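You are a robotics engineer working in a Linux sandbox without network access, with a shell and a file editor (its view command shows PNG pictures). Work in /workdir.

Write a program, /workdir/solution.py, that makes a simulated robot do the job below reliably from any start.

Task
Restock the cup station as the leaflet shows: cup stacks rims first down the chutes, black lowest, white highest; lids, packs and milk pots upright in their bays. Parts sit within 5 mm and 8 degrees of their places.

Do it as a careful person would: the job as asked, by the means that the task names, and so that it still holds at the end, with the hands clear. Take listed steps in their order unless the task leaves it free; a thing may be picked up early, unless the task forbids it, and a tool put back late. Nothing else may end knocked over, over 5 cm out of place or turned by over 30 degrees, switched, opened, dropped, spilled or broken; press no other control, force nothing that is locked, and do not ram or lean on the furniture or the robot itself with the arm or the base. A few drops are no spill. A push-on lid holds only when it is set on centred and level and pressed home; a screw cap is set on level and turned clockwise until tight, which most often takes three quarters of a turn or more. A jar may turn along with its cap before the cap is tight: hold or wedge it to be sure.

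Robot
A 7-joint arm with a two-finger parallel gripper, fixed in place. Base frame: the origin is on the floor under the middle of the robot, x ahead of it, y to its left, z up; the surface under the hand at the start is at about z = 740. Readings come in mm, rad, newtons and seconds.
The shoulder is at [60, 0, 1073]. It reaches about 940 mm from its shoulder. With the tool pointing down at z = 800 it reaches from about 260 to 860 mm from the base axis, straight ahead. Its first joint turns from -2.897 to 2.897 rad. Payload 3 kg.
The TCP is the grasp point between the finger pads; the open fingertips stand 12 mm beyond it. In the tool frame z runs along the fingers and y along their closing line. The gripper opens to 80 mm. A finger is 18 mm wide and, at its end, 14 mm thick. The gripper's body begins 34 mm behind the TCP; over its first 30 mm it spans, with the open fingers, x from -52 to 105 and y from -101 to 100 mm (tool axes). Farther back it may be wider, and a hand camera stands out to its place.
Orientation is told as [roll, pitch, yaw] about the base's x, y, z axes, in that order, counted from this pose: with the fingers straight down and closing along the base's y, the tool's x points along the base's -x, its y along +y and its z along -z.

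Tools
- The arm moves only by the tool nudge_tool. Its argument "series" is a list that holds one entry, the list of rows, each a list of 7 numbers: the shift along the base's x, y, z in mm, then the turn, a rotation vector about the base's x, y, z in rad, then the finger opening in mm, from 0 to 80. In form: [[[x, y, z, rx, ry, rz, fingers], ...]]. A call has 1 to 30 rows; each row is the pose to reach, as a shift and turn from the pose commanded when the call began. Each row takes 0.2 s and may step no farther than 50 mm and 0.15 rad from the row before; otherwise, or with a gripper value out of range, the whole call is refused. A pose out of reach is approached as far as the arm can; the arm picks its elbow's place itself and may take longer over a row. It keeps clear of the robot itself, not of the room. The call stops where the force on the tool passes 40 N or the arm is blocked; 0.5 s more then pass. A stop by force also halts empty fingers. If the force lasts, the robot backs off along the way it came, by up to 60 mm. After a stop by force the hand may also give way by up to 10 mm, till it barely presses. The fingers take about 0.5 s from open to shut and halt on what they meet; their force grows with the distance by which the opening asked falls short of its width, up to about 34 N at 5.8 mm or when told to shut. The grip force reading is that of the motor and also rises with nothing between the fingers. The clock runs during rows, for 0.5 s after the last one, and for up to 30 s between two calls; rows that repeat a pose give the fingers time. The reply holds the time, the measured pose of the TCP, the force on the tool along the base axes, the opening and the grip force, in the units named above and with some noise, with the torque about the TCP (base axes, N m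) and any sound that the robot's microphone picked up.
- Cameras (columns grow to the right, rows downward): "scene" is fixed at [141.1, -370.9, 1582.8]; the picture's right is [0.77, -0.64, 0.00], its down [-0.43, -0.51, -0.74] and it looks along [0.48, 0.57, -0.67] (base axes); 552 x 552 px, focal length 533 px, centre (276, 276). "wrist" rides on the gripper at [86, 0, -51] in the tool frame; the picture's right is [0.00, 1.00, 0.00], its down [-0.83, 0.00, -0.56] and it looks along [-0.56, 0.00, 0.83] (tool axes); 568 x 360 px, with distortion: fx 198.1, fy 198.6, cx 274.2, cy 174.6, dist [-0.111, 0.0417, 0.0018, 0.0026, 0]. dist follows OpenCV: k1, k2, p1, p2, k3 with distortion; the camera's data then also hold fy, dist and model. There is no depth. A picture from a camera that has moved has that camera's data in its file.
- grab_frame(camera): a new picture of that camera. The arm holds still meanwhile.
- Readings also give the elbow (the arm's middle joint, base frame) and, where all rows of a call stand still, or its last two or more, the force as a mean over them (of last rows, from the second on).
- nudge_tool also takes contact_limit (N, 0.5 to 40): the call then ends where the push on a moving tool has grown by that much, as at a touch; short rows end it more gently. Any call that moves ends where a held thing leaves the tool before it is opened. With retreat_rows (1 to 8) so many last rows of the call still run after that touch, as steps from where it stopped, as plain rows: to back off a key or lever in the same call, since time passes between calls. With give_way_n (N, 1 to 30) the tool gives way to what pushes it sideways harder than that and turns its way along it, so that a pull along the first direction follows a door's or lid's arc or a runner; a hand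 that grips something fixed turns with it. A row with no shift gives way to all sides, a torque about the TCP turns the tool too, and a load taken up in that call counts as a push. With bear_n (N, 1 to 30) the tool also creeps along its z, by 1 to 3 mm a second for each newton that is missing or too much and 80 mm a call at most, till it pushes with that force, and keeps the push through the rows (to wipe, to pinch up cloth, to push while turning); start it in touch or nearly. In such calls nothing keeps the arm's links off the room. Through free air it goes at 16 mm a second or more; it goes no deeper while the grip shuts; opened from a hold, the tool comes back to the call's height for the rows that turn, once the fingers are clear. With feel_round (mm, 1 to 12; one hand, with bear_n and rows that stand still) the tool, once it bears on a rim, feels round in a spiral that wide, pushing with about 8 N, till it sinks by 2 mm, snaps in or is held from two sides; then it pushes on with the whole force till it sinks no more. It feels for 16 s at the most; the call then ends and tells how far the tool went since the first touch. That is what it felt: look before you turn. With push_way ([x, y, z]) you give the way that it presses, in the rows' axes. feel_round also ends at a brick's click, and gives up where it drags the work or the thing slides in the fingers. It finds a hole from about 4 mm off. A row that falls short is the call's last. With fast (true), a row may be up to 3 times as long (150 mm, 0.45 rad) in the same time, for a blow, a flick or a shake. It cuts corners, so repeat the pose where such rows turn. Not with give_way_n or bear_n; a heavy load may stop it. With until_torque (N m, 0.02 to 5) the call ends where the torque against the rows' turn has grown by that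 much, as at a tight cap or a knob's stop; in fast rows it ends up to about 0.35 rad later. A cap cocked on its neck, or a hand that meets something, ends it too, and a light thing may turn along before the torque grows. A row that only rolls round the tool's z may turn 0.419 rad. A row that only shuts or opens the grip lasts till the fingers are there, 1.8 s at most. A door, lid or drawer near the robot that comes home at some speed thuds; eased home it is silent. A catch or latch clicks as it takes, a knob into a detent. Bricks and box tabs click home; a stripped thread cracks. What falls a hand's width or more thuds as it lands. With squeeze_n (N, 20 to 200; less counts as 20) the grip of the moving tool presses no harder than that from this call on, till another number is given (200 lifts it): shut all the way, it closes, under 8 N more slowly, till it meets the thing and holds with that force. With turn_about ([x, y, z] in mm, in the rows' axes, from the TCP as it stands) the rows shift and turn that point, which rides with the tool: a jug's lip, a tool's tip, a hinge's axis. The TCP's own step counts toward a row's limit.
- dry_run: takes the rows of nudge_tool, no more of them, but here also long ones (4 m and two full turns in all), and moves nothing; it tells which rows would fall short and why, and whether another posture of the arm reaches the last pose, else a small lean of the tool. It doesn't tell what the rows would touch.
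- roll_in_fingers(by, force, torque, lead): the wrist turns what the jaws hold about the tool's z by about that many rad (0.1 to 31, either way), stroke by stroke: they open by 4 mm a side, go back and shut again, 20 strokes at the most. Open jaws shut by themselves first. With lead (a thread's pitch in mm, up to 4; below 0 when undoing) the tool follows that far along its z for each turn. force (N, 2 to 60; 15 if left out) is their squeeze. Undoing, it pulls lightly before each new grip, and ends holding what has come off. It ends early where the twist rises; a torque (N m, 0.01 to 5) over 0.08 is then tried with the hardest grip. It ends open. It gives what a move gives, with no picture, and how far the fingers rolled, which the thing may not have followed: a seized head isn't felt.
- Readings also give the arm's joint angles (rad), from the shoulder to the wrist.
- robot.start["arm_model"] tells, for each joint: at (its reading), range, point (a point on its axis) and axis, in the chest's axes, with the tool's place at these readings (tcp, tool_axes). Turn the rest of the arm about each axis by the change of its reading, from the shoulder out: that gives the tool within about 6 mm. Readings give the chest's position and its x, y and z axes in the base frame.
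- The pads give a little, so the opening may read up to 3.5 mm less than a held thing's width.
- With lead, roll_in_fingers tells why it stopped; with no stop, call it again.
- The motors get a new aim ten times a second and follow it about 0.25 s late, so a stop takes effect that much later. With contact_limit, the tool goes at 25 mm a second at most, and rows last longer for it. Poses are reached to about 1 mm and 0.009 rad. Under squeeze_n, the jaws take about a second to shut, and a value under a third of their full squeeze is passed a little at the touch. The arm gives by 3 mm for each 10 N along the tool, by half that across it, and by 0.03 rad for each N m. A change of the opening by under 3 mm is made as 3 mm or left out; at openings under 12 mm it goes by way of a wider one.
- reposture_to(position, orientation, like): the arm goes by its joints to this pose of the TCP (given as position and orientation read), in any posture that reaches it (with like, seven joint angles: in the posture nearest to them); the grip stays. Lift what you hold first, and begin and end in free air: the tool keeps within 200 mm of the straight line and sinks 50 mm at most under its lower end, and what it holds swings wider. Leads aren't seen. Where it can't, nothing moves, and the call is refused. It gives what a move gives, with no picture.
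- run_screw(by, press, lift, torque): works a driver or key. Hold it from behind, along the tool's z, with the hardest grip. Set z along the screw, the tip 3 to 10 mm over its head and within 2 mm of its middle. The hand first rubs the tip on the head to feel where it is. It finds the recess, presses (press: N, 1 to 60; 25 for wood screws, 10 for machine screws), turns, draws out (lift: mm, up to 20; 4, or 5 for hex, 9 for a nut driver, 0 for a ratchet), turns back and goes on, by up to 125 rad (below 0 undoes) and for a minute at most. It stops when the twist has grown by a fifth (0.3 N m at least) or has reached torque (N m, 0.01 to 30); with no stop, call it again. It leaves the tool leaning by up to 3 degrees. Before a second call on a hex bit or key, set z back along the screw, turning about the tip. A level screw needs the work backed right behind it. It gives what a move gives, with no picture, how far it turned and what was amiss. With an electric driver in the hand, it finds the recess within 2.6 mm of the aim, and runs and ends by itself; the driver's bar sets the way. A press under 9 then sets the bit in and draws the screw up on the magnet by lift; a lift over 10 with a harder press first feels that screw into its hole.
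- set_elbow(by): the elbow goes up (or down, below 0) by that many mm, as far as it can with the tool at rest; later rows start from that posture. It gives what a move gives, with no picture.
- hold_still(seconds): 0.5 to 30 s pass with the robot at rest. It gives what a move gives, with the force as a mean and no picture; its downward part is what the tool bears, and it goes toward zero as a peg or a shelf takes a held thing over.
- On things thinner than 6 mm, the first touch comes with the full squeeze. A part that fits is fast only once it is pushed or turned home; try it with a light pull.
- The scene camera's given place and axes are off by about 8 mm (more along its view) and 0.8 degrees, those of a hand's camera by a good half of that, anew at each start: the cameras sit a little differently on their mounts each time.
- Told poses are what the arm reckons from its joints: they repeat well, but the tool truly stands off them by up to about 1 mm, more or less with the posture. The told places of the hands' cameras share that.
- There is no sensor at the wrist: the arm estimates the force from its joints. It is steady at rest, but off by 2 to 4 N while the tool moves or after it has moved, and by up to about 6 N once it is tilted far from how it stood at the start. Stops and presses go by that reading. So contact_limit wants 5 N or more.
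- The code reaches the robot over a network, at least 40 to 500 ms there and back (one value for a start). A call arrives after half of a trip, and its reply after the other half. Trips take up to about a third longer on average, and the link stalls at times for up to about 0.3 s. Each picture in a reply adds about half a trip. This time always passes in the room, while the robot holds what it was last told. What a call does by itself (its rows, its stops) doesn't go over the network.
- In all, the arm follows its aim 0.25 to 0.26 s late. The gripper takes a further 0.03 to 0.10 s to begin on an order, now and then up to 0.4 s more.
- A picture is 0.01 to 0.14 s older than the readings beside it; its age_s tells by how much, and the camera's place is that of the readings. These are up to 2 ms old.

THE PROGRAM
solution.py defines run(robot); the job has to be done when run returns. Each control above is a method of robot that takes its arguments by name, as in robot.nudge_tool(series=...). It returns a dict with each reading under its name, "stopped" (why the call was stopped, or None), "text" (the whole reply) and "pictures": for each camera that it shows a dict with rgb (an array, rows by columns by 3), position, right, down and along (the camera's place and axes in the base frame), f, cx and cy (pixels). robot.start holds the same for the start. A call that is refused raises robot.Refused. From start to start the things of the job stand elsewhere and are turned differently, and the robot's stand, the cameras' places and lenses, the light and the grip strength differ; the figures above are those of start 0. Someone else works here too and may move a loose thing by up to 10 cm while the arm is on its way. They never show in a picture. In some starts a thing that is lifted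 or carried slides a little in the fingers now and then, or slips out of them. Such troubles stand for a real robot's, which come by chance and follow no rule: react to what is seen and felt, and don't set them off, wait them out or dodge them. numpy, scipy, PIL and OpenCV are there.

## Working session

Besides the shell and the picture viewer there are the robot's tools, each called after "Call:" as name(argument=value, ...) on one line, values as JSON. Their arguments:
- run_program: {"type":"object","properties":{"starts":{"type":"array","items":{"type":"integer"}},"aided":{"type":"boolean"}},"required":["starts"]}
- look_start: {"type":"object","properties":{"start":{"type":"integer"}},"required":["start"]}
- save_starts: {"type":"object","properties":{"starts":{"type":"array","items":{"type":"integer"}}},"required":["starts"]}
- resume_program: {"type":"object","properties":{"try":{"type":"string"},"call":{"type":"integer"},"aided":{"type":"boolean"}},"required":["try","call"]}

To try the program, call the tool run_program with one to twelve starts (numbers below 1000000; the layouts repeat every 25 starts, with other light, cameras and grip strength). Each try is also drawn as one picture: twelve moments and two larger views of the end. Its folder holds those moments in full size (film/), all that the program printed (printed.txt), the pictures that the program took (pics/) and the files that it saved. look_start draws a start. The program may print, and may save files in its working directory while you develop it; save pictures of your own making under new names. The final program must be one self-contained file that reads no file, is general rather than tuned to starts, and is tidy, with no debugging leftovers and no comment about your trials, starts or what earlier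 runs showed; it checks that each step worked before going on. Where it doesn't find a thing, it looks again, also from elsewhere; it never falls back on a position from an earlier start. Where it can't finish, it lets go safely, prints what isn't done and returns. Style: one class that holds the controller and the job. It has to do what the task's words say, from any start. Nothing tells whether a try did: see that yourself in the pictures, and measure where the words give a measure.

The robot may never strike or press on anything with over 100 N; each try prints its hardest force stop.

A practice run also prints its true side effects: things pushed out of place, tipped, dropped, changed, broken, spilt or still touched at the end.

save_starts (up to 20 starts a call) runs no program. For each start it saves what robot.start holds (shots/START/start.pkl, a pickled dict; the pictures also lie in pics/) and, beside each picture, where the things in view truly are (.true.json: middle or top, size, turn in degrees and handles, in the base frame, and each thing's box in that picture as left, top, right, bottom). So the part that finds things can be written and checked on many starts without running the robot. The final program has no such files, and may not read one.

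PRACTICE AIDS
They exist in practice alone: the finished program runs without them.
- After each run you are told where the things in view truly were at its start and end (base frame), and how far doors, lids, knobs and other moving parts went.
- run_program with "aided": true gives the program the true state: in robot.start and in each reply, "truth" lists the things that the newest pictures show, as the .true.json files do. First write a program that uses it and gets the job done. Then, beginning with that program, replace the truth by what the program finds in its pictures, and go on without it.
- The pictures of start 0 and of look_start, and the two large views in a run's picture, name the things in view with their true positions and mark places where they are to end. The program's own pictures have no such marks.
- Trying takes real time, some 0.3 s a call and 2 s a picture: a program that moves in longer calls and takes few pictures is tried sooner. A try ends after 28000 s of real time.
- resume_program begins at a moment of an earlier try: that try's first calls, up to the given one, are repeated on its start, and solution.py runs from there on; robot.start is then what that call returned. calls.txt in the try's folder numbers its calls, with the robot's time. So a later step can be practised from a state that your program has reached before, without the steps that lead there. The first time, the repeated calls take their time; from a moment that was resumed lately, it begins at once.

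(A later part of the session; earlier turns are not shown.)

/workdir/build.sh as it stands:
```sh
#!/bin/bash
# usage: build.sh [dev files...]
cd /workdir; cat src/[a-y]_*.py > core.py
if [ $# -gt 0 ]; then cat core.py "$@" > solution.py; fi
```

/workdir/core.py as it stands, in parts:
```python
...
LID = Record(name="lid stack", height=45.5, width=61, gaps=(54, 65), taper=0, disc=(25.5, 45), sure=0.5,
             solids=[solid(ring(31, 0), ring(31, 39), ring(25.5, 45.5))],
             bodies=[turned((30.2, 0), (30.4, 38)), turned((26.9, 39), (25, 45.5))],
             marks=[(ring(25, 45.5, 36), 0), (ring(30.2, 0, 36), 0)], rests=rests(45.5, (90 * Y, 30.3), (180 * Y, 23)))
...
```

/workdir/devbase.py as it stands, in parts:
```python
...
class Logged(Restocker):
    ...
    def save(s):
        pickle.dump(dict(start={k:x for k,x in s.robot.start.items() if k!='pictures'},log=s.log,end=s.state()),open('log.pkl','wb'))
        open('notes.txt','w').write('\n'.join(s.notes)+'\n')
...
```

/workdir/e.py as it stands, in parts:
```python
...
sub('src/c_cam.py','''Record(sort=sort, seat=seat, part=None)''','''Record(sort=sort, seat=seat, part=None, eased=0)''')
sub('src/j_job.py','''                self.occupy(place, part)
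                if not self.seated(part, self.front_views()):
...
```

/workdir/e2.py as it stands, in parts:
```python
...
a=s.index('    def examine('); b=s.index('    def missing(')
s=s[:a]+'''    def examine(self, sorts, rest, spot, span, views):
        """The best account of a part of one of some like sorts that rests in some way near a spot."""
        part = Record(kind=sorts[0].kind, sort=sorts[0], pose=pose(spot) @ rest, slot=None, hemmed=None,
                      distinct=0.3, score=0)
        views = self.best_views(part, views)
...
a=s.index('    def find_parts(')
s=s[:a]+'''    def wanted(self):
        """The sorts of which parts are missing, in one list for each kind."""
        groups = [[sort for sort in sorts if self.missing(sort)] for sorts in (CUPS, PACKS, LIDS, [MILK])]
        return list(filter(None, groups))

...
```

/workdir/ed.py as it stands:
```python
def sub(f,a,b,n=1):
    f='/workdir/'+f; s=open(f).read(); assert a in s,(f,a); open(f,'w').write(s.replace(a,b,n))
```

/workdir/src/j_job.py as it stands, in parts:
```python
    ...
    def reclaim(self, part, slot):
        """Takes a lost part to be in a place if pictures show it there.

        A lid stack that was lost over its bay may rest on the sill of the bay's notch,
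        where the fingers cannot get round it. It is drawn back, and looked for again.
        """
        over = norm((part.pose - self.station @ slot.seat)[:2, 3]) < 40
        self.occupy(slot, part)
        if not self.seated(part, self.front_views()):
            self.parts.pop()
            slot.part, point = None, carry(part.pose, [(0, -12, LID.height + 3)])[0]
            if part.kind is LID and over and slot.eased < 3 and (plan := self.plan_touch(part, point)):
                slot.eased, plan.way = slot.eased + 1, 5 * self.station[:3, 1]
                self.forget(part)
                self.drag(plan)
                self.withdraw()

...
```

```bash
cd /workdir && cat src/h_plan.py | sed -n '/def plan_touch/,/def plan_set_down/p' | head -80; sed -n 1,177p src/a_head.py; ls runs/032_start241/pics | head -20
```

```text
    def plan_touch(self, part, point):
        """How to bring the shut fingers down on a point of a part's top, or None."""
        leans, yaws, rolls = lattice((0, 15, -15, 30, -30), range(0, 360, 10), (0, 12, -12)).T
        tools = pose(point + 4 * Z) @ self.grasp(0 * leans, leans, yaws, rolls)
        costs = np.abs(leans) / 10 + np.abs(rolls) / 4
        return self.approach(part, part.pose, inv(tools) @ part.pose, costs, 0, 50 * Z)

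    def plan_drag(self, part):
        """How to draw a part that rests flat into the open with the shut fingers on its top, or None."""
        if part.kind is not (LID if abs(part.pose[2, 2]) > 0.9 else PACK) or self.altitude(part) > 5:
            return None
        body = carry(part.pose, part.kind.points)
        top = np.r_[carry(part.pose, [0.3 * part.kind.height * Z])[0, :2], body[:, 2].max()]
        plan = self.plan_touch(part, top)
        if not plan:
            return None
        solids, shares, tool = self.obstacles(part)[1:], np.linspace(0, 1, 9)[:, None], plan.frame @ inv(plan.hold)
        hand = carry(tool, self.hand_points(0))
        least = min(LEAST_ROOM, clearance(body[None], solids, 10)[0] - 1)
        ways = np.vstack([ring(length, 0, 24) for length in (50, 90, 130)])
        joints, reached = self.inverse(pose(1.3 * ways) @ tool, plan.joints, 18)
        ways = [way for way in ways[reached & (self.strain(joints) < 1) & (self.arm_room(joints, solids) > 8)]
                if carry(inv(self.station), [top + way])[0, 1] > -160
                and clearance(body + (shares * way)[:, None], solids, 10).min() > least
                and clearance(hand + (shares * way)[:, None], solids, 10).min() > LEAST_ROOM]
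        plan.way = max(ways, default=None, key=lambda way: clearance((body + way)[None], solids, 80)[0]
                       - norm(way) / 10 - self.awkward(top + way))
        return plan if ways else None

    def awkward(self, points):
        """How far points lie from where the arm works best, in cm."""
        return np.abs(norm(points - self.shoulder, axis=-1) - 600) / 10

    def plan_set_down(self, part):
"""Restocks the cup station as its leaflet shows.

The hand camera finds the station and the parts. Each part is then picked and
put in its place along paths that are checked against a model of the table,
and each step is verified by a picture or by the readings of the gripper.

Lengths are in mm and poses are 4 x 4 matrices. The station's frame lies on the
table under its middle, with x to the right, y to the back and z up; a part's
frame lies in the middle of its foot.
"""
from contextlib import suppress
from copy import copy
from itertools import product
from types import SimpleNamespace as Record

import cv2
import numpy as np
from numpy.linalg import inv, norm
from scipy.ndimage import gaussian_filter1d, map_coordinates
from scipy.optimize import least_squares
from scipy.sparse.csgraph import dijkstra
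from scipy.spatial import ConvexHull
from scipy.spatial.transform import Rotation

X, Y, Z = np.eye(3)
DEG = np.pi / 180


def pose(shift=(0, 0, 0), turn=(0, 0, 0)):
    """Poses from shifts and rotation vectors."""
    shift, turn = np.broadcast_arrays(np.asarray(shift, float), np.asarray(turn, float))
    result = np.zeros(shift.shape[:-1] + (4, 4))
    rotation = Rotation.from_rotvec(np.array(turn).reshape(-1, 3))
    result[..., :3, :3] = rotation.as_matrix().reshape(shift.shape + (3,))
    result[..., :3, 3] = shift
    result[..., 3, 3] = 1
    return result


def spin(axis, degrees):
    """Poses that turn about an axis."""
    return pose(turn=np.multiply.outer(np.multiply(degrees, DEG), axis))


def carry(frames, points):
    """Points of a frame, or of several frames, in the parent's axes."""
    points = np.asarray(points, float)
    return points @ frames[..., :3, :3].swapaxes(-1, -2) + frames[..., None, :3, 3]


def difference(start, end):
    """The shift and the rotation vector that lead from one pose to another."""
    turn = end[..., :3, :3] @ start[..., :3, :3].swapaxes(-1, -2)
    axis = turn[..., [2, 0, 1], [1, 2, 0]] - turn[..., [1, 2, 0], [2, 0, 1]]
    angle = np.arctan2(norm(axis, axis=-1), np.einsum("...ii", turn) - 1)
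    return end[..., :3, 3] - start[..., :3, 3], unit(axis) * angle[..., None]


def apart(first, second):
    """How unlike two poses are: their distance, with a mm added for each degree."""
    shift, turn = difference(first, second)
    return norm(shift, axis=-1) + norm(turn, axis=-1) / DEG


def unit(vectors):
    return vectors / (norm(vectors, axis=-1, keepdims=True) + 1e-12)


def lattice(xs, ys, zs):
    return np.array(list(product(xs, ys, zs)), float)


def ring(radius, z, count=16):
    angles = np.arange(count) * 2 * np.pi / count
    return np.c_[radius * np.cos(angles), radius * np.sin(angles), np.full(count, z)]


def bounded(corners, planes):
    return Record(corners=corners, planes=planes, low=corners.min(0), high=corners.max(0))


def solid(*corners):
    """The convex solid round some points; bevel planes make distances true at its edges."""
    corners = np.vstack(corners)
    bevels = unit(np.delete(lattice(*[(-1, 0, 1)] * 3), 13, axis=0))
    normals = np.unique(np.vstack([ConvexHull(corners).equations[:, :3], bevels]).round(6), axis=0)
    return bounded(corners, np.c_[normals, -(corners @ normals.T).max(0)])


def block(xs, ys, zs):
    return solid(lattice(xs, ys, zs))


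def moved(frame, solids):
    back = inv(frame)
    return [bounded(carry(frame, s.corners), s.planes @ back) for s in solids]


def skin(solids, step):
    """Points that cover the surface of some solids."""
    points = []
    for s in solids:
        for a, b, c in s.corners[ConvexHull(s.corners).simplices]:
            n = int(max(norm(b - a), norm(c - a), norm(c - b)) / step * 2) + 1
            u, v = np.mgrid[:n + 1, :n + 1].reshape(2, -1, 1) / n
            points.append((a + u * (b - a) + v * (c - a))[(u + v)[:, 0] < 1.001])
    points = np.vstack([s.corners for s in solids] + points)
    return points[np.unique((points / step).round(), axis=0, return_index=True)[1]]


def clearance(points, solids, limit):
    """For each set of points, how far it stays from the solids, up to a limit."""
    least = np.full(len(points), float(limit))
    points = np.ascontiguousarray(points.transpose(2, 0, 1), np.float32)
    low, high = points.min(2).T, points.max(2).T
    for s in solids:
        floor, top = np.float32(s.low - limit), np.float32(s.high + limit)
        sets = np.flatnonzero(((high > floor) & (low < top)).all(1) & (least > -5))
        if len(sets):
            near = points[:, sets]
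            rows, columns = np.nonzero(((near > floor[:, None, None]) & (near < top[:, None, None])).all(0))
            planes = np.float32(s.planes)
            gaps = (planes[:, :3] @ near[:, rows, columns] + planes[:, 3:]).max(0)
            np.minimum.at(least, sets[rows], gaps.astype(float))
    return least


def hidden(eye, points, solids):
    """Which of the points a solid hides from the eye."""
    low, high = np.vstack([points, eye]).min(0), np.vstack([points, eye]).max(0)
    result = np.zeros(len(points), bool)
    for s in solids:
        if (s.low <= high).all() and (s.high >= low).all():
            rate = (points - eye) @ s.planes[:, :3].T + 1e-9
            cross = -(s.planes @ np.r_[eye, 1]) / rate
            enter, leave = np.where(rate < 0, cross, 0).max(1), np.where(rate > 0, cross, np.inf).min(1)
            result |= enter < np.minimum(leave, 0.985)
    return result


def blur(image, width):
    return cv2.GaussianBlur(image, (0, 0), width)


def sample(image, pixels):
    """The values of a picture between its pixels."""
    if image.ndim == 3:
        return np.stack([sample(image[..., k], pixels) for k in range(image.shape[2])], -1)
    return map_coordinates(image, [pixels[..., 1], pixels[..., 0]], float, order=1, mode="nearest")


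def edge(corners, contrast=0, step=4.0, closed=True):
    """Samples along a line that has its inside on the left, as seen by the camera.

    Each row holds a point, the line's direction and the contrast: 1 where the
    inside is the lighter, -1 where it is the darker and 0 where it may be either.
    """
    corners = np.asarray(corners, float)
    if closed:
        corners = np.vstack([corners, corners[:1]])
    legs = np.diff(corners, axis=0)
    ends = np.cumsum(norm(legs, axis=1))
    count = max(2, int(ends[-1] / step))
    along = (np.arange(count) + 0.5) * ends[-1] / count
    leg = np.searchsorted(ends, along)
    way = unit(legs[leg])
    return np.c_[corners[leg + 1] - way * (ends[leg] - along)[:, None], way, np.full(count, contrast)]


def silhouette(corners, eye, contrast=0, step=4.0):
    """The outline of a convex body as seen from a point."""
    ahead = unit(corners.mean(0) - eye)
    right = unit(np.cross(ahead, (0.1, 0.2, 1)))
    rays = corners - eye
    flat = rays @ np.array([right, np.cross(right, ahead)]).T / np.maximum(rays @ ahead, 1)[:, None]
    return edge(corners[ConvexHull(flat).vertices], contrast, step)

691_wrist.json
691_wrist.png
693_wrist.json
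693_wrist.png
695_wrist.json
695_wrist.png
698_wrist.json
698_wrist.png
700_wrist.json
700_wrist.png
702_wrist.json
702_wrist.png
704_wrist.json
704_wrist.png
708_wrist.json
708_wrist.png
713_wrist.json
713_wrist.png
724_wrist.json
724_wrist.png
```

```bash
cd /workdir && cat src/b_model.py | sed -n 1,174p
```

```text
TABLE = 740.0
AMPLE_ROOM, LEAST_ROOM = 12, 2
PICK_GAP, RELEASE_GAP = 16, 7
LIKENESS = 0.3
PATIENCE = 12
SAG = 0.22
NEAR = 230
NEARBY = pose(lattice(range(-3, 4), range(-3, 4), [0]))
DOWN = spin(Y, 180)
LEVERS = np.array([600, 600, 450, 450, 250, 250, 100])

# The hand, in the tool's frame.
CAMERA = np.array([86.0, 0, -51])
PADS = pose(8 * Z)
FINGER = [block((-9, 9), (0, 14), (-7, 12)),
          solid(lattice((-9, 9), (0, 14), [-7]), lattice((-10.5, 10.5), (8, 26), (-24, -35)))]
PALM = [solid(lattice((-18, 18), (-94, 94), [-35]), lattice((-21, 21), (-101, 101), [-46]),
              lattice((-27, 27), (-103, 103), [-75]), lattice((-32, 32), (-100, 103), [-115])),
        block((-52, -26), (-16, 16), (-82, -46)),
        solid(lattice((78, 98), (-15, 15), [-44]), lattice((68, 106), (-15, 15), [-60]),
              lattice((50, 102), (-15, 15), [-80]), lattice((28, 50), (-6, 6), [-100])),
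        block((-35, 35), (-92, -30), (-145, -110)),
        solid(ring(46, -98), ring(46, -285))]
FINGER_POINTS = skin(FINGER, 5)
PALM_POINTS = np.vstack([skin(PALM[:3], 9), skin(PALM[3:], 22)])

# The station.
TOWER_FACES = (-206.2, -141.4, 141.4, 206.2)
TOWER_SIDE = ((-102.4, 8), (-102.2, 81), (-92.4, 89), (-41.8, 98.7), (-35.3, 106),
              (-53.8, 128.6), (-44.5, 137), (4.7, 146), (13, 154.3),
              (-6.4, 176.4), (3.4, 185), (52.2, 193.6), (108.8, 147.7), (108.7, 8))
TIERS = (TOWER_SIDE[:4] + ((108.7, 99), (108.7, 8)),
         TOWER_SIDE[5:8] + ((108.8, 147.7), (108.7, 50), (12, 50)),
         TOWER_SIDE[9:13] + ((60, 100),))
TOWERS = [solid([(x, y, z) for x in faces for y, z in tier])
          for faces in (TOWER_FACES[:2], TOWER_FACES[2:]) for tier in TIERS]
PLATE_TOP = 20.2
PLATE = block((-105, 105), (-108.3, -62.5), (0, PLATE_TOP))
PACK_BAYS = block((-105.5, 105.5), (10.5, 63), (0, 76.5))
LID_BAYS = ([block((x - 1.2, x + 1.2), (-60, 11), (0, 36.5)) for x in (-104, -34.6, 34.6, 104)]
            + [block((-105, 105), (-60, -57.5), (0, 36.5))])
FOOT = block((-208.8, 208.8), (-112, 109), (0, 7.4))
STATION = TOWERS + [PACK_BAYS, PLATE, FOOT] + LID_BAYS
CORE = TOWERS + LID_BAYS + [solid(FOOT.corners, FOOT.corners - 20 * Z), solid(PACK_BAYS.corners * (1, 1, 0.68))]
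STATION_POINTS = skin(STATION, 15)
DIVIDER = pose((0, 36.7, 74.5)) @ spin(Z, 90) @ DOWN
WELL_RADIUS = 17.1
WELLS = lattice((-74.85, -24.95, 24.95, 74.85), [-85.9], [PLATE_TOP])

# The pictures of the station and of the table round it: a point, the camera's distance, side and tilt.
STATION_SHOTS = [((0, -86, 20), *shot) for shot in (
    (310, 0, 0), (290, -70, 20), (290, 70, 20), (340, 125, 5), (230, 0, 20), (330, 0, -20), (340, -125, 5))]
TABLE_SPOTS = [(x, y, 50) for x, y in (
    (-400, 150), (-400, -60), (-300, -230), (0, -230), (0, 100), (300, -230), (400, -60), (400, 150))]
SCAN_TURNS = (50, -50)

# The shelf with the leaflet, from the middle of its front edge, and the walls round the table.
SHELF_BOARD = block((-229.5, 229.5), (0, 239), (88.5, 101))
LEAFLET = np.array([(-210, 23, 104.7), (210, 23, 104.7), (210, 171, 361.5), (-210, 171, 361.5)])
SHELF = [SHELF_BOARD, solid(LEAFLET, LEAFLET * (1, 0, 1) + 210 * Y)]
SHELF += [block((x - 8, x + 8), (8, 230), (0, 89)) for x in (-200, 200)]
SHELF_ZONE = solid([(x, y, z) for x in (-330, 330)
                    for y, z in ((120, 0), (120, 130), (300, 390), (500, 390), (500, 0))])
WALLS = [block((-900, 900), (300, 600), (0, 1200)),
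         block((-1000, -690), (-300, 600), (0, 1200)), block((690, 1000), (-300, 600), (0, 1200))]

# Paints: ranges of lightness and of warmth (red less blue), both against the table's colour.
BLACK = (0, 0.24, -0.45, 0.3)
GLOSSY_BLACK = (0, 0.4, -0.5, 0.3)
BROWN = (0.18, 0.55, 0.4, 0.85)
WHITE = (0.5, 3, -0.17, 0.15)
PALE = (0.25, 3, -0.25, 0.25)
GREY = (0.28, 1.2, -0.17, 0.22)
WOOD = (0.28, 1.0, 0.17, 0.58)
YELLOW = (0.15, 0.8, 0.6, 2)
GOLD = (0, 0.55, 0.3, 2)
NAVY = (0, 0.55, -3, -0.35)
BLUE = (0.35, 3, -2, -0.2)


def turned(*profile):
    """A round solid from pairs of radius and height."""
    return solid(*(ring(radius, z, 36) for radius, z in profile))


def facing(points, normals):
    """A patch of surface: rows of a point and its normal."""
    return np.c_[points, unit(np.broadcast_to(normals, points.shape))]


def rests(height, *ways):
    """The poses in which a part comes to rest over the origin: upright, or turned with its middle so high."""
    return [np.eye(4)] + [pose(Z * z, DEG * turn) @ pose(-Z * height / 2) for turn, z in ways]


def band(radius, *heights):
    points = np.vstack([ring(radius, z) for z in heights])
    return facing(points, points * (1, 1, 0) / radius + 0.1 * Z)


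CUP = Record(name="cup stack", height=135.5, width=44, gaps=(37, 60), taper=0.214, disc=(19.1, 135.5), sure=0.5,
             solids=[solid(ring(28.6, 0), ring(28.6, 70), ring(19.5, 135.5))],
             bodies=[turned((28, 0), (28, 68)), turned((25.6, 70), (19.1, 135.5))],
             marks=[(ring(19.1, 135.5, 36), 0), (ring(17.9, 135.5, 36), -1)], rests=rests(135.5, (98 * Y, 28)))
LID = Record(name="lid stack", height=45.5, width=61, gaps=(54, 65), taper=0, disc=(25.5, 45), sure=0.5,
             solids=[solid(ring(31, 0), ring(31, 39), ring(25.5, 45.5))],
             bodies=[turned((30.2, 0), (30.4, 38)), turned((26.9, 39), (25, 45.5))],
             marks=[(ring(25, 45.5, 36), 0), (ring(30.2, 0, 36), 0)], rests=rests(45.5, (90 * Y, 30.3), (180 * Y, 23)))
POT = Record(name="pot", height=26, width=38, gaps=(27, 42), taper=0, disc=(16.7, 25.9), sure=0.55,
             solids=[solid(ring(14, 0), ring(19.4, 22), ring(19.4, 26))],
             bodies=[turned((14.1, 0), (17.3, 24.5)), turned((18.7, 25.2), (18.8, 26))],
             marks=[(ring(16.75, 26, 36), 0), (ring(14, 0, 36), 0)], rests=rests(26, (80 * Y, 16.2), (180 * Y, 13)))
BOX = block((-14.25, 14.25), (-21.65, 21.65), (0, 58))
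FILLING = block((-11.5, 11.5), (-18.5, 18.5), (58, 99))
PACK = Record(name="pack", height=99, width=37, gaps=(16, 46), taper=0, disc=None, sure=0.75,
              solids=[BOX, FILLING], bodies=[BOX, FILLING], marks=[(BOX.corners[[1, 5, 7, 3]], 0)],
              rests=rests(99, (90 * Y, 14.25), (90 * X, 21.65), (0 * Z, 49.5 + POT.height)))
BOX_SIDES = np.vstack([facing(lattice([14.5 * side], (-14, 0, 14), (12, 26, 40)), side * X) for side in (-1, 1)]
                      + [facing(lattice((-8, 0, 8), [22 * side], (8, 16, 24)), side * Y) for side in (-1, 1)])
FILLING_CORE = facing(lattice((-5, 5), (-9, 0, 9), (68, 80)), 0 * Z)
LID_FACES = np.vstack([facing(ring(15, 45.5), Z), band(30.5, 25), facing(ring(15, 0), -Z)])
for shape in (CUP, LID, POT, PACK):
    shape.points = skin(shape.solids, 10)
    shape.range = solid(ring(125, 0), ring(125, shape.height))


def sort(name, kind, count, seated, patches, ragged=False):
    """A sort of part, with how well its edges show in its place; those of a ragged filling tell nothing."""
    return Record(name=f"{name} {kind.name}", kind=kind, count=count, seated=seated, patches=patches,
                  outlined=kind.bodies[:1] if ragged else kind.bodies)


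CUPS = [sort(name, CUP, 2, 0.55, [(band(23, 90, 105, 120), paint), (facing(ring(9, 135), Z), WHITE)])
        for name, paint in (("black", BLACK), ("brown", BROWN), ("white", WHITE))]
PACKS = [sort("stirrer", PACK, 2, 0.45, [(BOX_SIDES, GREY), (FILLING_CORE, WOOD)]),
         sort("sugar", PACK, 2, 0.45, [(BOX_SIDES, YELLOW), (FILLING_CORE, GOLD)], ragged=True),
         sort("coffee", PACK, 2, 0.45, [(BOX_SIDES, NAVY), (FILLING_CORE, NAVY)], ragged=True)]
LIDS = [sort("black", LID, 2, 0.45, [(LID_FACES, GLOSSY_BLACK)]), sort("white", LID, 1, 0.63, [(LID_FACES, WHITE)])]
MILK = sort("milk", POT, 4, 0.65, [(facing(ring(13, 26), Z), BLUE), (band(15, 7), PALE)])
SORTS = CUPS + PACKS + LIDS + [MILK]

# How each kind is handled: the levels at which it may be held, the leans of the hand, its turns
# about its own axis, how deep its place is, the poses over its seat at which it is let go, the
# offsets at which it is tried one after the other, and the levels for standing it up or laying it down.
ROUND = np.arange(0, 360, 6)
PROBES = ((0, 0), (1.5, 0), (0, -1.5), (-1.5, 0), (0, 1.5))
HANDLING = {
    CUP.name: Record(levels=(110, 122), leans=(0, 15, 30, 45, -15, -30, 60, 75), turns=ROUND, depth=100,
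                     releases=[(0, pose((0, 4, 2)))], probes=((0, 0), (0, 3), (0, -3), (2, 1), (-2, 1)),
                     rescue_levels=((110, 122), (61, 25))),
    PACK.name: Record(levels=(74, 86), leans=(0, 10, -10, 20, -20, 32, -32), turns=(0, 180), depth=25,
                      releases=[(0, pose(Z))], probes=PROBES, rescue_levels=((74, 90), (45, 15, 74))),
    LID.name: Record(levels=(35,), leans=(0, -20, 20, -30, 30, 45), turns=ROUND, depth=29,
                     releases=[(0.2 * drop, pose(Z * drop)) for drop in (8, 15, 20, 24, 28)]
                     + [(5 + 0.15 * norm(slant), pose(28.5 * Z, DEG * np.array(slant)) @ pose(-4.5 * Z))
                        for slant in ((8, 8, 0), (8, -8, 0), (11, 11, 0), (11, -11, 0))],
                     probes=PROBES, rescue_levels=((35,), (20, 10))),
    POT.name: Record(levels=(23,), leans=(0, 15, -15, 25, -25, 35, -35), turns=ROUND, depth=9,
                     releases=[(0.4 * drop, pose(Z * drop)) for drop in (3, 6, 9, 12)], probes=PROBES,
                     rescue_levels=((23,), (12,)))}

# The leans at which a part is taken to be stood up, to be laid down, and just to be moved.
STANDING_LEANS = (0, 12, -12, 25, -25, 37, -37, 45, 53, -50, 65, 80)
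LAYING_LEANS = (75, 90, 105, 118, 130, 138, -75, -105, -130)
MOVING_LEANS = (150, 165, 180, -150, -165)

# What belongs where, step by step as in the leaflet.
STEPS = [[(cups, pose((x, y, z)) @ spin(X, 45) @ pose((0, 29.1, -99.7)))
          for cups, (y, z) in zip(CUPS, ((-102, 81), (-54, 129), (-6, 177)))] for x in (-173.8, 173.8)]
STEPS += [[(PACKS[k // 2], pose(((k - 2.5) * 34.5, 36.5, 52))) for k in (0, 1, 5, 4, 2, 3)],
          [(LIDS[x == 0], pose((x, -22.8, 8))) for x in (-69.5, 69.5, 0)],
          [(MILK, pose((x, y, 11))) for x, y, _ in WELLS[[0, 3, 1, 2]]]]
```

```bash
cd /workdir && python - <<'E'
from PIL import Image
import glob
fs=sorted(glob.glob('runs/032_start241/pics/*_wrist.png'),key=lambda f:int(f.split('/')[-1].split('_')[0]))
print([f.split('/')[-1] for f in fs[:12]])
ims=[Image.open(fs[i]).convert('RGB') for i in (3,4,5,6,7,11)]
W=Image.new('RGB',(568*3,360*2))
for i,m in enumerate(ims): W.paste(m,((i%3)*568,(i//3)*360))
W.save('v/a.png')
E
sed -n '/def send/,/def grip/p' src/d_arm.py; grep -n "" runs/032_start241/calls.txt | sed -n '655,675p'
```

```text
['691_wrist.png', '693_wrist.png', '695_wrist.png', '698_wrist.png', '700_wrist.png', '702_wrist.png', '704_wrist.png', '708_wrist.png', '713_wrist.png', '724_wrist.png', '726_wrist.png', '728_wrist.png']
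    def send(self, rows, **options):
        rows = [[float(value) for value in row] + [float(self.opening)] for row in rows]
        self.heed(self.robot.nudge_tool(series=[rows], **options))

    def glide(self, goal, touch=None):
        """Moves the tool straight to a pose, till a touch if asked; tells whether it arrived."""
        shift, turn = difference(self.tool(), goal)
        stride = 5 if touch else 22 if self.held else 30
        count = int(np.clip(max(norm(shift) / stride, norm(turn) / 0.08), 0, 28)) + 2
        shares = np.arange(1, count + 1) / count
        if not touch:
            shares = (shares + (1 - np.cos(np.pi * shares)) / 2) / 2
        self.send(np.outer(shares, np.r_[shift, turn]), **({"contact_limit": touch} if touch else {}))
        return not self.reading["stopped"] and norm(difference(self.tool(), goal)[0]) < 3

    def settle(self, goal):
        """Takes out what is left between the measured pose and the goal."""
        for _ in range(4):
            shift, turn = difference(self.tool(), goal)
            if norm(shift) < 0.35 and norm(turn) < 0.003:
                break
            self.glide(goal)

    def grip(self, opening):
655:655 985.9 s reposture_to
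656:656 987.9 s reposture_to
657:657 988.0 s grab_frame
658:658 989.1 s nudge_tool
659:659 990.2 s nudge_tool
660:660 991.2 s nudge_tool
661:661 992.3 s nudge_tool
662:662 992.4 s grab_frame
663:663 993.6 s nudge_tool
664:664 994.6 s nudge_tool
665:665 995.7 s nudge_tool
666:666 996.7 s nudge_tool
667:667 999.5 s nudge_tool
668:668 1000.7 s nudge_tool
669:669 1002.0 s nudge_tool
670:670 1003.0 s nudge_tool
671:671 1005.1 s reposture_to
672:672 1007.2 s reposture_to
673:673 1007.4 s grab_frame
674:674 1010.1 s reposture_to
675:675 1010.3 s grab_frame
```

View /workdir/v/a.png

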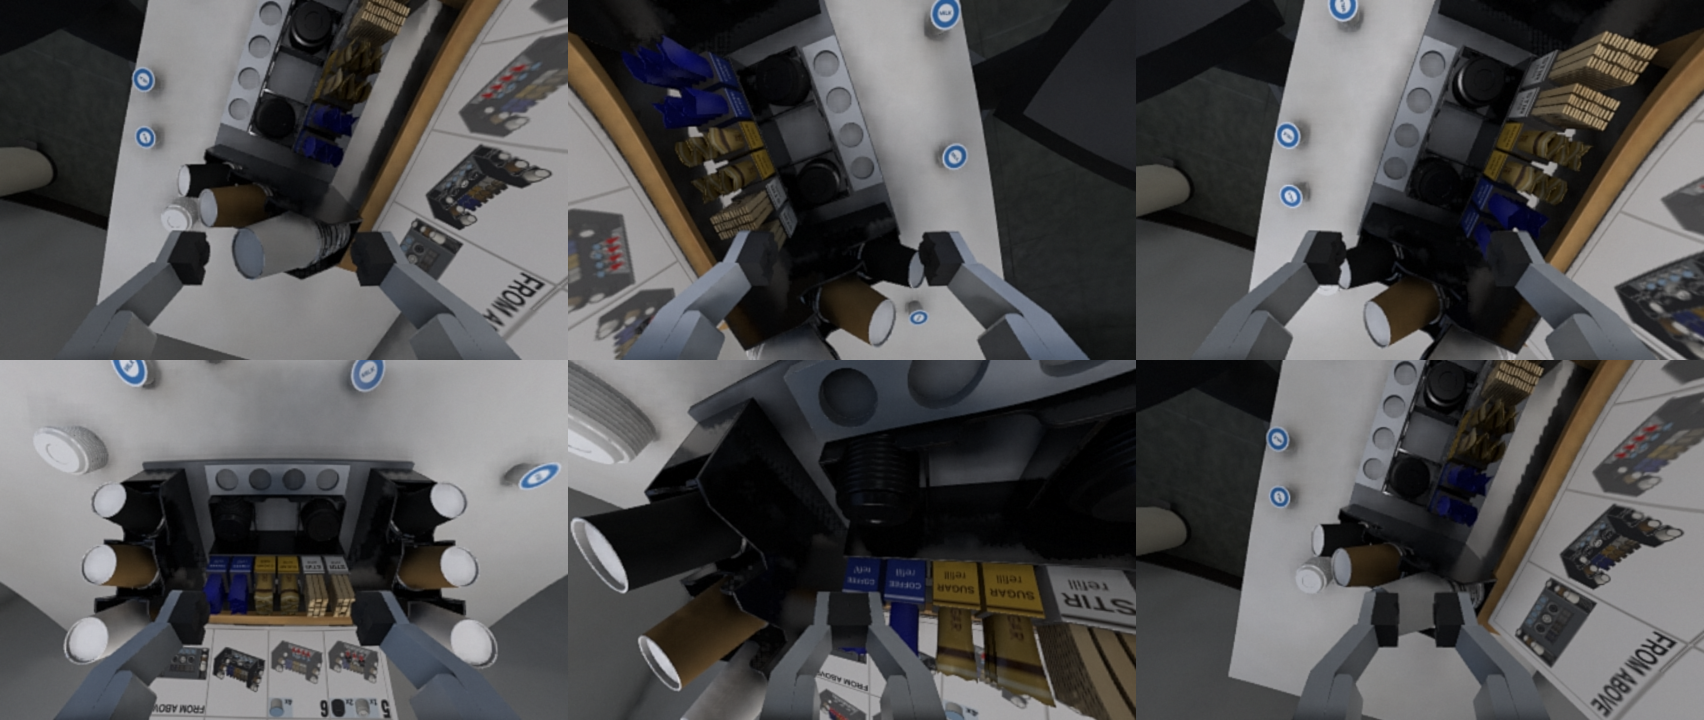

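```bash
cd /workdir && python - <<'E'
from ed import sub
sub('src/j_job.py','[(0, -12, LID.height + 3)]','[(0, -12, LID.height + 9)]')
E
grep -n "LID.height + 9" src/j_job.py; ./build.sh devbase.py dev5.py
```

```text
65:            slot.part, point = None, carry(part.pose, [(0, -12, LID.height + 9)])[0]
```

Call:
resume_program(try="031_start241", call=641)

```text
start 241: the program ran to its end; ended at 1543 s after 304 calls; force stops 0; side effects: none; picture: runs/033_start241/film.png
truly, at the start (base frame, mm): cup station middle [461.0, 407.0, 837.0], turned -44.0 degrees; black espresso cup stack middle [266.0, 583.0, 808.0], turned -36.0 degrees; brown espresso cup stack middle [102.0, 698.0, 808.0], turned 28.0 degrees; white espresso cup stack middle [128.0, 438.0, 808.0], turned -38.0 degrees; black espresso cup stack middle [317.0, 687.0, 808.0], turned -113.0 degrees; brown espresso cup stack middle [170.0, 544.0, 808.0], turned -51.0 degrees; white espresso cup stack middle [209.0, 655.0, 808.0], turned -33.0 degrees; black espresso lid stack middle [728.0, 63.0, 763.0], turned -43.0 degrees; white espresso lid stack middle [578.0, 106.0, 763.0], turned -52.0 degrees; black espresso lid stack middle [480.0, 73.0, 763.0], turned -44.0 degrees; stirrer pack middle [585.0, -64.0, 789.0], turned 33.0 degrees; stirrer pack middle [654.0, 137.0, 789.0], turned 62.0 degrees; sugar pack middle [718.0, -26.0, 789.0], turned 43.0 degrees; sugar pack middle [904.0, 209.0, 789.0], turned 96.0 degrees; coffee pack middle [448.0, 214.0, 789.0], turned -132.0 degrees; coffee pack middle [803.0, 252.0, 789.0], turned 35.0 degrees
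truly, at the end (base frame, mm): cup station middle [461.0, 407.0, 837.0], turned -44.0 degrees; black espresso cup stack middle [547.0, 243.0, 820.0], turned 159.0 degrees; brown espresso cup stack middle [579.0, 278.0, 868.0], turned -32.0 degrees; white espresso cup stack middle [363.0, 553.0, 915.0], turned -150.0 degrees; black espresso cup stack middle [296.0, 487.0, 821.0], turned 138.0 degrees; brown espresso cup stack middle [330.0, 520.0, 868.0], turned -75.0 degrees; white espresso cup stack middle [612.0, 313.0, 915.0], turned -106.0 degrees; black espresso lid stack middle [396.0, 441.0, 771.0], turned 45.0 degrees; white espresso lid stack middle [578.0, 106.0, 763.0], turned -52.0 degrees; black espresso lid stack middle [493.0, 341.0, 777.0], turned -144.0 degrees; stirrer pack middle [425.0, 495.0, 841.0], turned 136.0 degrees; stirrer pack middle [450.0, 470.0, 841.0], turned 136.0 degrees; sugar pack middle [476.0, 446.0, 841.0], turned 136.0 degrees; sugar pack middle [498.0, 421.0, 841.0], turned -44.0 degrees; coffee pack middle [524.0, 398.0, 841.0], turned 136.0 degrees; coffee pack middle [549.0, 373.0, 841.0], turned -44.0 degrees
031_start241 151
UNFILLED
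filled 13 398 1543.3
```

```bash
cd /workdir && cut -c1-200 runs/033_start241/notes.txt | grep -v unseen | head -40; sed -n '660,676p' runs/033_start241/calls.txt
```

```text
[3] FOUND 18 []
[6] DRAG black lid stack [ 70. -23.   8.] room 7.56 way [0. 5. 0.]
[6]   width 0.0
[8]   STOP stopped in row 12: the force on the tool changed by as much as was ask [-2.1, -1.8, 2.2] [ 68. -38.  79.]
[8]   dragged [-5.8, -5.0, 7.7] 
[11] FOUND 18 []
[14] DRAG black lid stack [ 70. -23.   8.] room 7.56 way [0. 5. 0.]
[14]   width 0.0
[16]   STOP stopped in row 12: the force on the tool changed by as much as was ask [0.0, -2.2, 0.3] [ 66. -37.  79.]
[16]   dragged [-4.4, -3.8, 7.9] 
[19] FOUND 18 []
[22] DRAG black lid stack [ 70. -23.   8.] room 7.56 way [0. 5. 0.]
[22]   width 0.0
[24]   STOP stopped in row 12: the force on the tool changed by as much as was ask [-0.8, -2.2, 1.6] [ 68. -37.  79.]
[24]   dragged [-3.5, -3.2, 5.6] 
[27] FOUND 18 []
[30] HUNT ['black lid stack']
[37] FOUND 18 []
[45] FOUND 19 [('black lid stack', [295.0, -288.0, 30.0], 0.37, 0.0)]
[45] TAKE black lid stack [ 295. -288.   30.] room 12.0 level 35.0 skew/lean/roll [  0. -30.   0.] q [-0.4  0.2  0.   2.8  1.8  1.   0.2]
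[46]   faint black lid stack [ 295. -288.   30.] 0.25
[46] SETBACK the black lid stack is not seen where it was
[49] FOUND 18 []
[52] HUNT ['black lid stack']
[59] FOUND 19 [('black lid stack', [60.0, -34.0, 57.0], 0.42, -0.9)]
[59] RESCUE black lid stack [ 60. -34.  57.] room 2.3 level 10.0 skew/lean/roll [-180.   42. -168.] q [-0.5  0.7  1.2  2.5 -2.4  0.9  1.7]
[60]   faint black lid stack [ 60. -34.  57.] 0.08
[60] SETBACK the black lid stack is not seen where it was
[63] FOUND 18 []
[66] HUNT ['black lid stack']
[73] FOUND 19 [('black lid stack', [65.0, -27.0, 10.0], 0.34, 1.0)]
[73] DRAG black lid stack [ 65. -27.  10.] room 8.05 way [-50.    0.7   0. ]
[73]   width 0.0
[74]   faint black lid stack [ 65. -27.  10.] 0.23
[74] SETBACK the black lid stack is not seen where it was
[77] FOUND 18 []
[80] HUNT ['black lid stack']
[87] FOUND 19 [('black lid stack', [61.0, -38.0, 55.0], 0.39, -0.8)]
[87] SETBACK there is no way to bring a black lid stack to its place
[90] FOUND 18 []
660 990.3 s nudge_tool
661 991.3 s nudge_tool
662 991.5 s grab_frame
663 992.6 s nudge_tool
664 993.7 s nudge_tool
665 994.7 s nudge_tool
666 995.8 s nudge_tool
667 998.8 s nudge_tool
668 1004.1 s nudge_tool
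669 1005.9 s nudge_tool
670 1007.1 s nudge_tool
671 1008.2 s nudge_tool
672 1009.2 s nudge_tool
673 1010.2 s nudge_tool
674 1012.3 s reposture_to
675 1014.4 s reposture_to
676 1014.5 s grab_frame
```

```bash
cd /workdir && cat b1.py | head -40; python b1.py | tail -50
```

```text
import glob,re,numpy as np,collections
rows=[]
for f in sorted(glob.glob('runs/0[23][0-9]_*/notes.txt')+glob.glob('runs/01[89]_*/notes.txt')):
    L=open(f).read().split('\n')
    for i,l in enumerate(L):
        m=re.search(r'PUT \[(1[234])\]',l)
        if not m: continue
        last=None; res='ok'; un=0
        for x in L[i+1:]:
            if re.search(r'TAKE|RESCUE|PUT|SET DOWN',x): break
            if ' load ' in x: last=np.array(re.search(r'load \S+ \[(.*?)\]',x).group(1).split(),float)
            if 'unseen' in x and 'lid' in x: un+=1
            if 'SETBACK' in x and 'restocked' not in x: res=x.split('SETBACK')[1][:50]; break
        rows.append((f.split('/')[1],int(m.group(1)),last,un,res))
print(len(rows),collections.Counter(r[4] for r in rows))
for r in rows:
    if r[2] is not None and (np.linalg.norm(r[2][:3])>4 or 'place' in r[4]): print(r)
277 Counter({'ok': 192, ' the white lid stack met something on its way down': 30, ' the arm refuses a move: it found no way there; no': 15, ' the black lid stack met something on its way down': 15, ' the station is not quite where it was': 9, ' dropped': 5, ' the white lid stack has slid in the fingers': 4, ' the black lid stack is not seen in its place': 2, ' the black lid stack has slid in the fingers': 2, ' not done: white cup stack': 1, ' the arm does not take the planned posture': 1, ' there is no way to bring a black lid stack to its': 1})
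('019_start51', 13, array([-4.4,  0.5,  2.7,  0. , -0.8, -0. ]), 1, ' not done: white cup stack')
('020_start52', 13, array([-2.9,  0.2,  3. ,  0. ,  2.1,  0. ]), 1, 'ok')
('020_start54', 13, array([ 5.4,  1. , -3.3,  0. ,  0.2, -0. ]), 6, ' the black lid stack is not seen in its place')
('020_start59', 14, array([-2.9,  0.2,  3.3,  0. , -0.4, -0. ]), 0, ' the white lid stack met something on its way down')
('020_start59', 14, array([-2.8,  0.3,  3.1,  0. , -0.8, -0. ]), 0, ' the white lid stack met something on its way down')
('020_start59', 14, array([-3. ,  0.2,  4.7, -0. ,  0.4, -0. ]), 0, ' the white lid stack met something on its way down')
('020_start59', 14, array([-2.9,  0.3,  4.7, -0. ,  0.3, -0. ]), 0, ' the white lid stack met something on its way down')
('021_start101', 13, array([-1.9, -1.1,  3.4, -0. ,  1. ,  0. ]), 0, ' the station is not quite where it was')
('021_start101', 13, array([-1.9, -1. ,  3.5, -0. ,  1. ,  0. ]), 0, ' the station is not quite where it was')
('021_start101', 13, array([-1.8, -0.9,  3.6, -0. ,  0.8,  0. ]), 0, ' the station is not quite where it was')
('021_start101', 13, array([-1.7, -1. ,  4. ,  0. ,  1.3,  0. ]), 0, ' the station is not quite where it was')
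('021_start101', 13, array([-1.6, -1. ,  4.2, -0. ,  1.7,  0. ]), 0, ' the black lid stack met something on its way down')
('021_start101', 13, array([-1.7, -1.1,  4.2, -0. ,  0.6,  0. ]), 0, ' the black lid stack met something on its way down')
('021_start101', 13, array([ -2.4,  -0.6,   3.7,  -0. , -10. ,   0. ]), 0, ' the black lid stack has slid in the fingers')
('021_start101', 13, array([-3.9, -0.4,  1.4, -0. ,  0.6,  0. ]), 4, 'ok')
('021_start104', 14, array([-1.6,  0.3,  7.7, -0. , -1. ,  0. ]), 0, ' the white lid stack met something on its way down')
('021_start104', 14, array([-2.4,  0.3, 10.1, -0. , -0.6,  0. ]), 0, ' the white lid stack met something on its way down')
('021_start104', 14, array([-2.3,  0.4, 10.2, -0. , -0.3,  0. ]), 0, ' the white lid stack met something on its way down')
('021_start104', 14, array([-2. ,  0.4, 11. , -0. , -1. ,  0. ]), 0, ' the white lid stack met something on its way down')
('021_start104', 14, array([-2. ,  0.4, 11.1, -0. , -0.9,  0. ]), 0, ' the white lid stack met something on its way down')
('021_start104', 14, array([-4.1,  0.4,  3.6,  0. , -0.3, -0. ]), 0, ' the white lid stack met something on its way down')
('021_start104', 14, array([-4. ,  0.3,  4.6,  0. ,  8.7, -0. ]), 0, ' the white lid stack has slid in the fingers')
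('021_start104', 14, array([-2. , -0.1,  3.9,  0. ,  1. ,  0. ]), 0, ' the white lid stack met something on its way down')
('021_start104', 14, array([-2.9,  0.2,  5.3,  0. ,  4.2, -0. ]), 0, ' the white lid stack met something on its way down')
('021_start104', 14, array([-3.1,  0.5,  6.5,  0. ,  8.2, -0. ]), 0, ' the white lid stack met something on its way down')
('021_start104', 14, array([-2.8,  0.3,  4. ,  0. ,  0.1, -0. ]), 0, ' the white lid stack met something on its way down')
('021_start104', 14, array([-3.7,  0.5,  3. ,  0. , -0.6, -0. ]), 0, ' the white lid stack met something on its way down')
('021_start104', 14, array([-4.6,  0.3,  3.5,  0. , -4.7,  0. ]), 0, ' the white lid stack has slid in the fingers')
('021_start104', 14, array([-4.7,  0.4,  3.5,  0. , -4.8,  0. ]), 0, ' the white lid stack met something on its way down')
('021_start104', 14, array([-3.5,  0.4,  3.6,  0. , -4.5, -0. ]), 0, ' the white lid stack met something on its way down')
('021_start104', 14, array([-4.2,  0.2,  5.2,  0. , -4.9, -0. ]), 0, ' the white lid stack met something on its way down')
('021_start104', 14, array([-3.8,  0.2,  6. ,  0. , -5. , -0. ]), 0, ' the white lid stack met something on its way down')
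('021_start104', 14, array([-2.6,  0.4,  3.2, -0. , -0.1,  0. ]), 0, ' the white lid stack met something on its way down')
('021_start104', 14, array([-2.7,  0.4,  4.2,  0. , -5.1,  0. ]), 0, ' the white lid stack met something on its way down')
('021_start104', 14, array([-3. ,  0.6,  5.5, -0. , -0.4,  0. ]), 0, ' the white lid stack met something on its way down')
('021_start105', 13, array([-3. ,  0.3,  3.9,  0. , -1.6,  0. ]), 1, 'ok')
('023_start118', 13, array([-7.9,  0.4,  8.7,  0. , -1.5,  0. ]), 0, ' the black lid stack has slid in the fingers')
('023_start122', 13, array([-3.3,  1. ,  2.3, -0. ,  1.9,  0. ]), 1, 'ok')
('028_start128', 13, array([-3.7,  0.2,  4.4, -0. , -1. ,  0. ]), 1, 'ok')
('029_start215', 13, array([-4.2,  0.5,  6.5,  0. ,  0.5,  0. ]), 1, 'ok')
('029_start219', 13, array([-4. ,  0.4,  1.1,  0. ,  0.9,  0. ]), 1, 'ok')
('029_start220', 13, array([-3.6,  0.9,  3.4,  0. ,  2.1,  0. ]), 3, 'ok')
('029_start221', 14, array([ 1.6,  0.6,  5.2, -0. ,  0.4, -0. ]), 1, 'ok')
('030_start229', 13, array([-3.4,  0.7,  2.7,  0. ,  1.8, -0. ]), 3, 'ok')
('031_start232', 12, array([ 0.5,  1.3,  6.4, -0. ,  0.6, -0. ]), 1, 'ok')
('031_start235', 13, array([-3. ,  0.6,  3. ,  0. ,  2.2,  0. ]), 1, 'ok')
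('031_start241', 13, array([-4.7,  0.9,  6.2,  0. ,  1.3,  0. ]), 6, ' the black lid stack is not seen in its place')
```

```bash
cd /workdir && diff -r src_old4 src | head -150
```

```text
diff -r src_old4/c_cam.py src/c_cam.py
33c33
<         self.steps = [[Record(sort=sort, seat=seat, part=None) for sort, seat in step] for step in STEPS]
---
>         self.steps = [[Record(sort=sort, seat=seat, part=None, eased=0) for sort, seat in step] for step in STEPS]
diff -r src_old4/g_parts.py src/g_parts.py
160c160
<         accounts = []
---
>         level, propped = [], []
162,163c162
<             accounts.append(account := copy(part))
<             account.pose = frame
---
>             level.append(account := self.account(sorts[0], frame))
165c164
<             self.classify(account, sorts, near)
---
>             match = self.classify(account, sorts, near)
167,172c166,170
<         best = max(accounts, key=lambda account: account.score)
<         if span > 20 and best.score > 0.15:
<             tipped = self.tipped(best, self.best_views(best, views))
<             if tipped.score > best.score + 0.08 and -4 < self.altitude(tipped) < 10:
<                 return tipped
<         return best
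---
>             if span > 20 and max(match, account.score) > 0.15:
>                 propped.append(self.tipped(account, near))
>         best = max(level, key=lambda account: account.score)
>         propped = [other for other in propped if other.score > best.score + 0.08 and -4 < self.altitude(other) < 10]
>         return max(propped, key=lambda account: account.score, default=best)
197c195
<         self.lost.append(part)
---
>         self.lost = [other for other in self.lost if other is not part] + [part]
diff -r src_old4/h_plan.py src/h_plan.py
162a163,169
>     def plan_touch(self, part, point):
>         """How to bring the shut fingers down on a point of a part's top, or None."""
>         leans, yaws, rolls = lattice((0, 15, -15, 30, -30), range(0, 360, 10), (0, 12, -12)).T
>         tools = pose(point + 4 * Z) @ self.grasp(0 * leans, leans, yaws, rolls)
>         costs = np.abs(leans) / 10 + np.abs(rolls) / 4
>         return self.approach(part, part.pose, inv(tools) @ part.pose, costs, 0, 50 * Z)
> 
169,171c176
<         leans, yaws, _ = lattice((0, 15, -15, 30, -30), range(0, 360, 10), [0]).T
<         tools = pose(top + 4 * Z) @ self.grasp(0 * leans, leans, yaws)
<         plan = self.approach(part, part.pose, inv(tools) @ part.pose, np.abs(leans) / 10, 0, 50 * Z)
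---
>         plan = self.plan_touch(part, top)
diff -r src_old4/j_job.py src/j_job.py
50,54c50,52
<                 self.occupy(place, part)
<                 if not self.seated(part, self.front_views()):
<                     self.parts.pop()
<                     place.part = None
<         if sorts := [sort for sort in SORTS if self.missing(sort) and any(part.sort is sort for part in lost)]:
---
>                 self.reclaim(part, place)
>         sorts = [sort for sort in SORTS if self.missing(sort) and any(part.sort is sort for part in lost)]
>         if sorts and not self.lost:
55a54,70
> 
>     def reclaim(self, part, slot):
>         """Takes a lost part to be in a place if pictures show it there.
> 
>         A lid stack that was lost over its bay may rest on the sill of the bay's notch,
>         where the fingers cannot get round it. It is drawn back, and looked for again.
>         """
>         over = norm((part.pose - self.station @ slot.seat)[:2, 3]) < 40
>         self.occupy(slot, part)
>         if not self.seated(part, self.front_views()):
>             self.parts.pop()
>             slot.part, point = None, carry(part.pose, [(0, -12, LID.height + 9)])[0]
>             if part.kind is LID and over and slot.eased < 3 and (plan := self.plan_touch(part, point)):
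>                 slot.eased, plan.way = slot.eased + 1, 5 * self.station[:3, 1]
>                 self.forget(part)
>                 self.drag(plan)
>                 self.withdraw()
```

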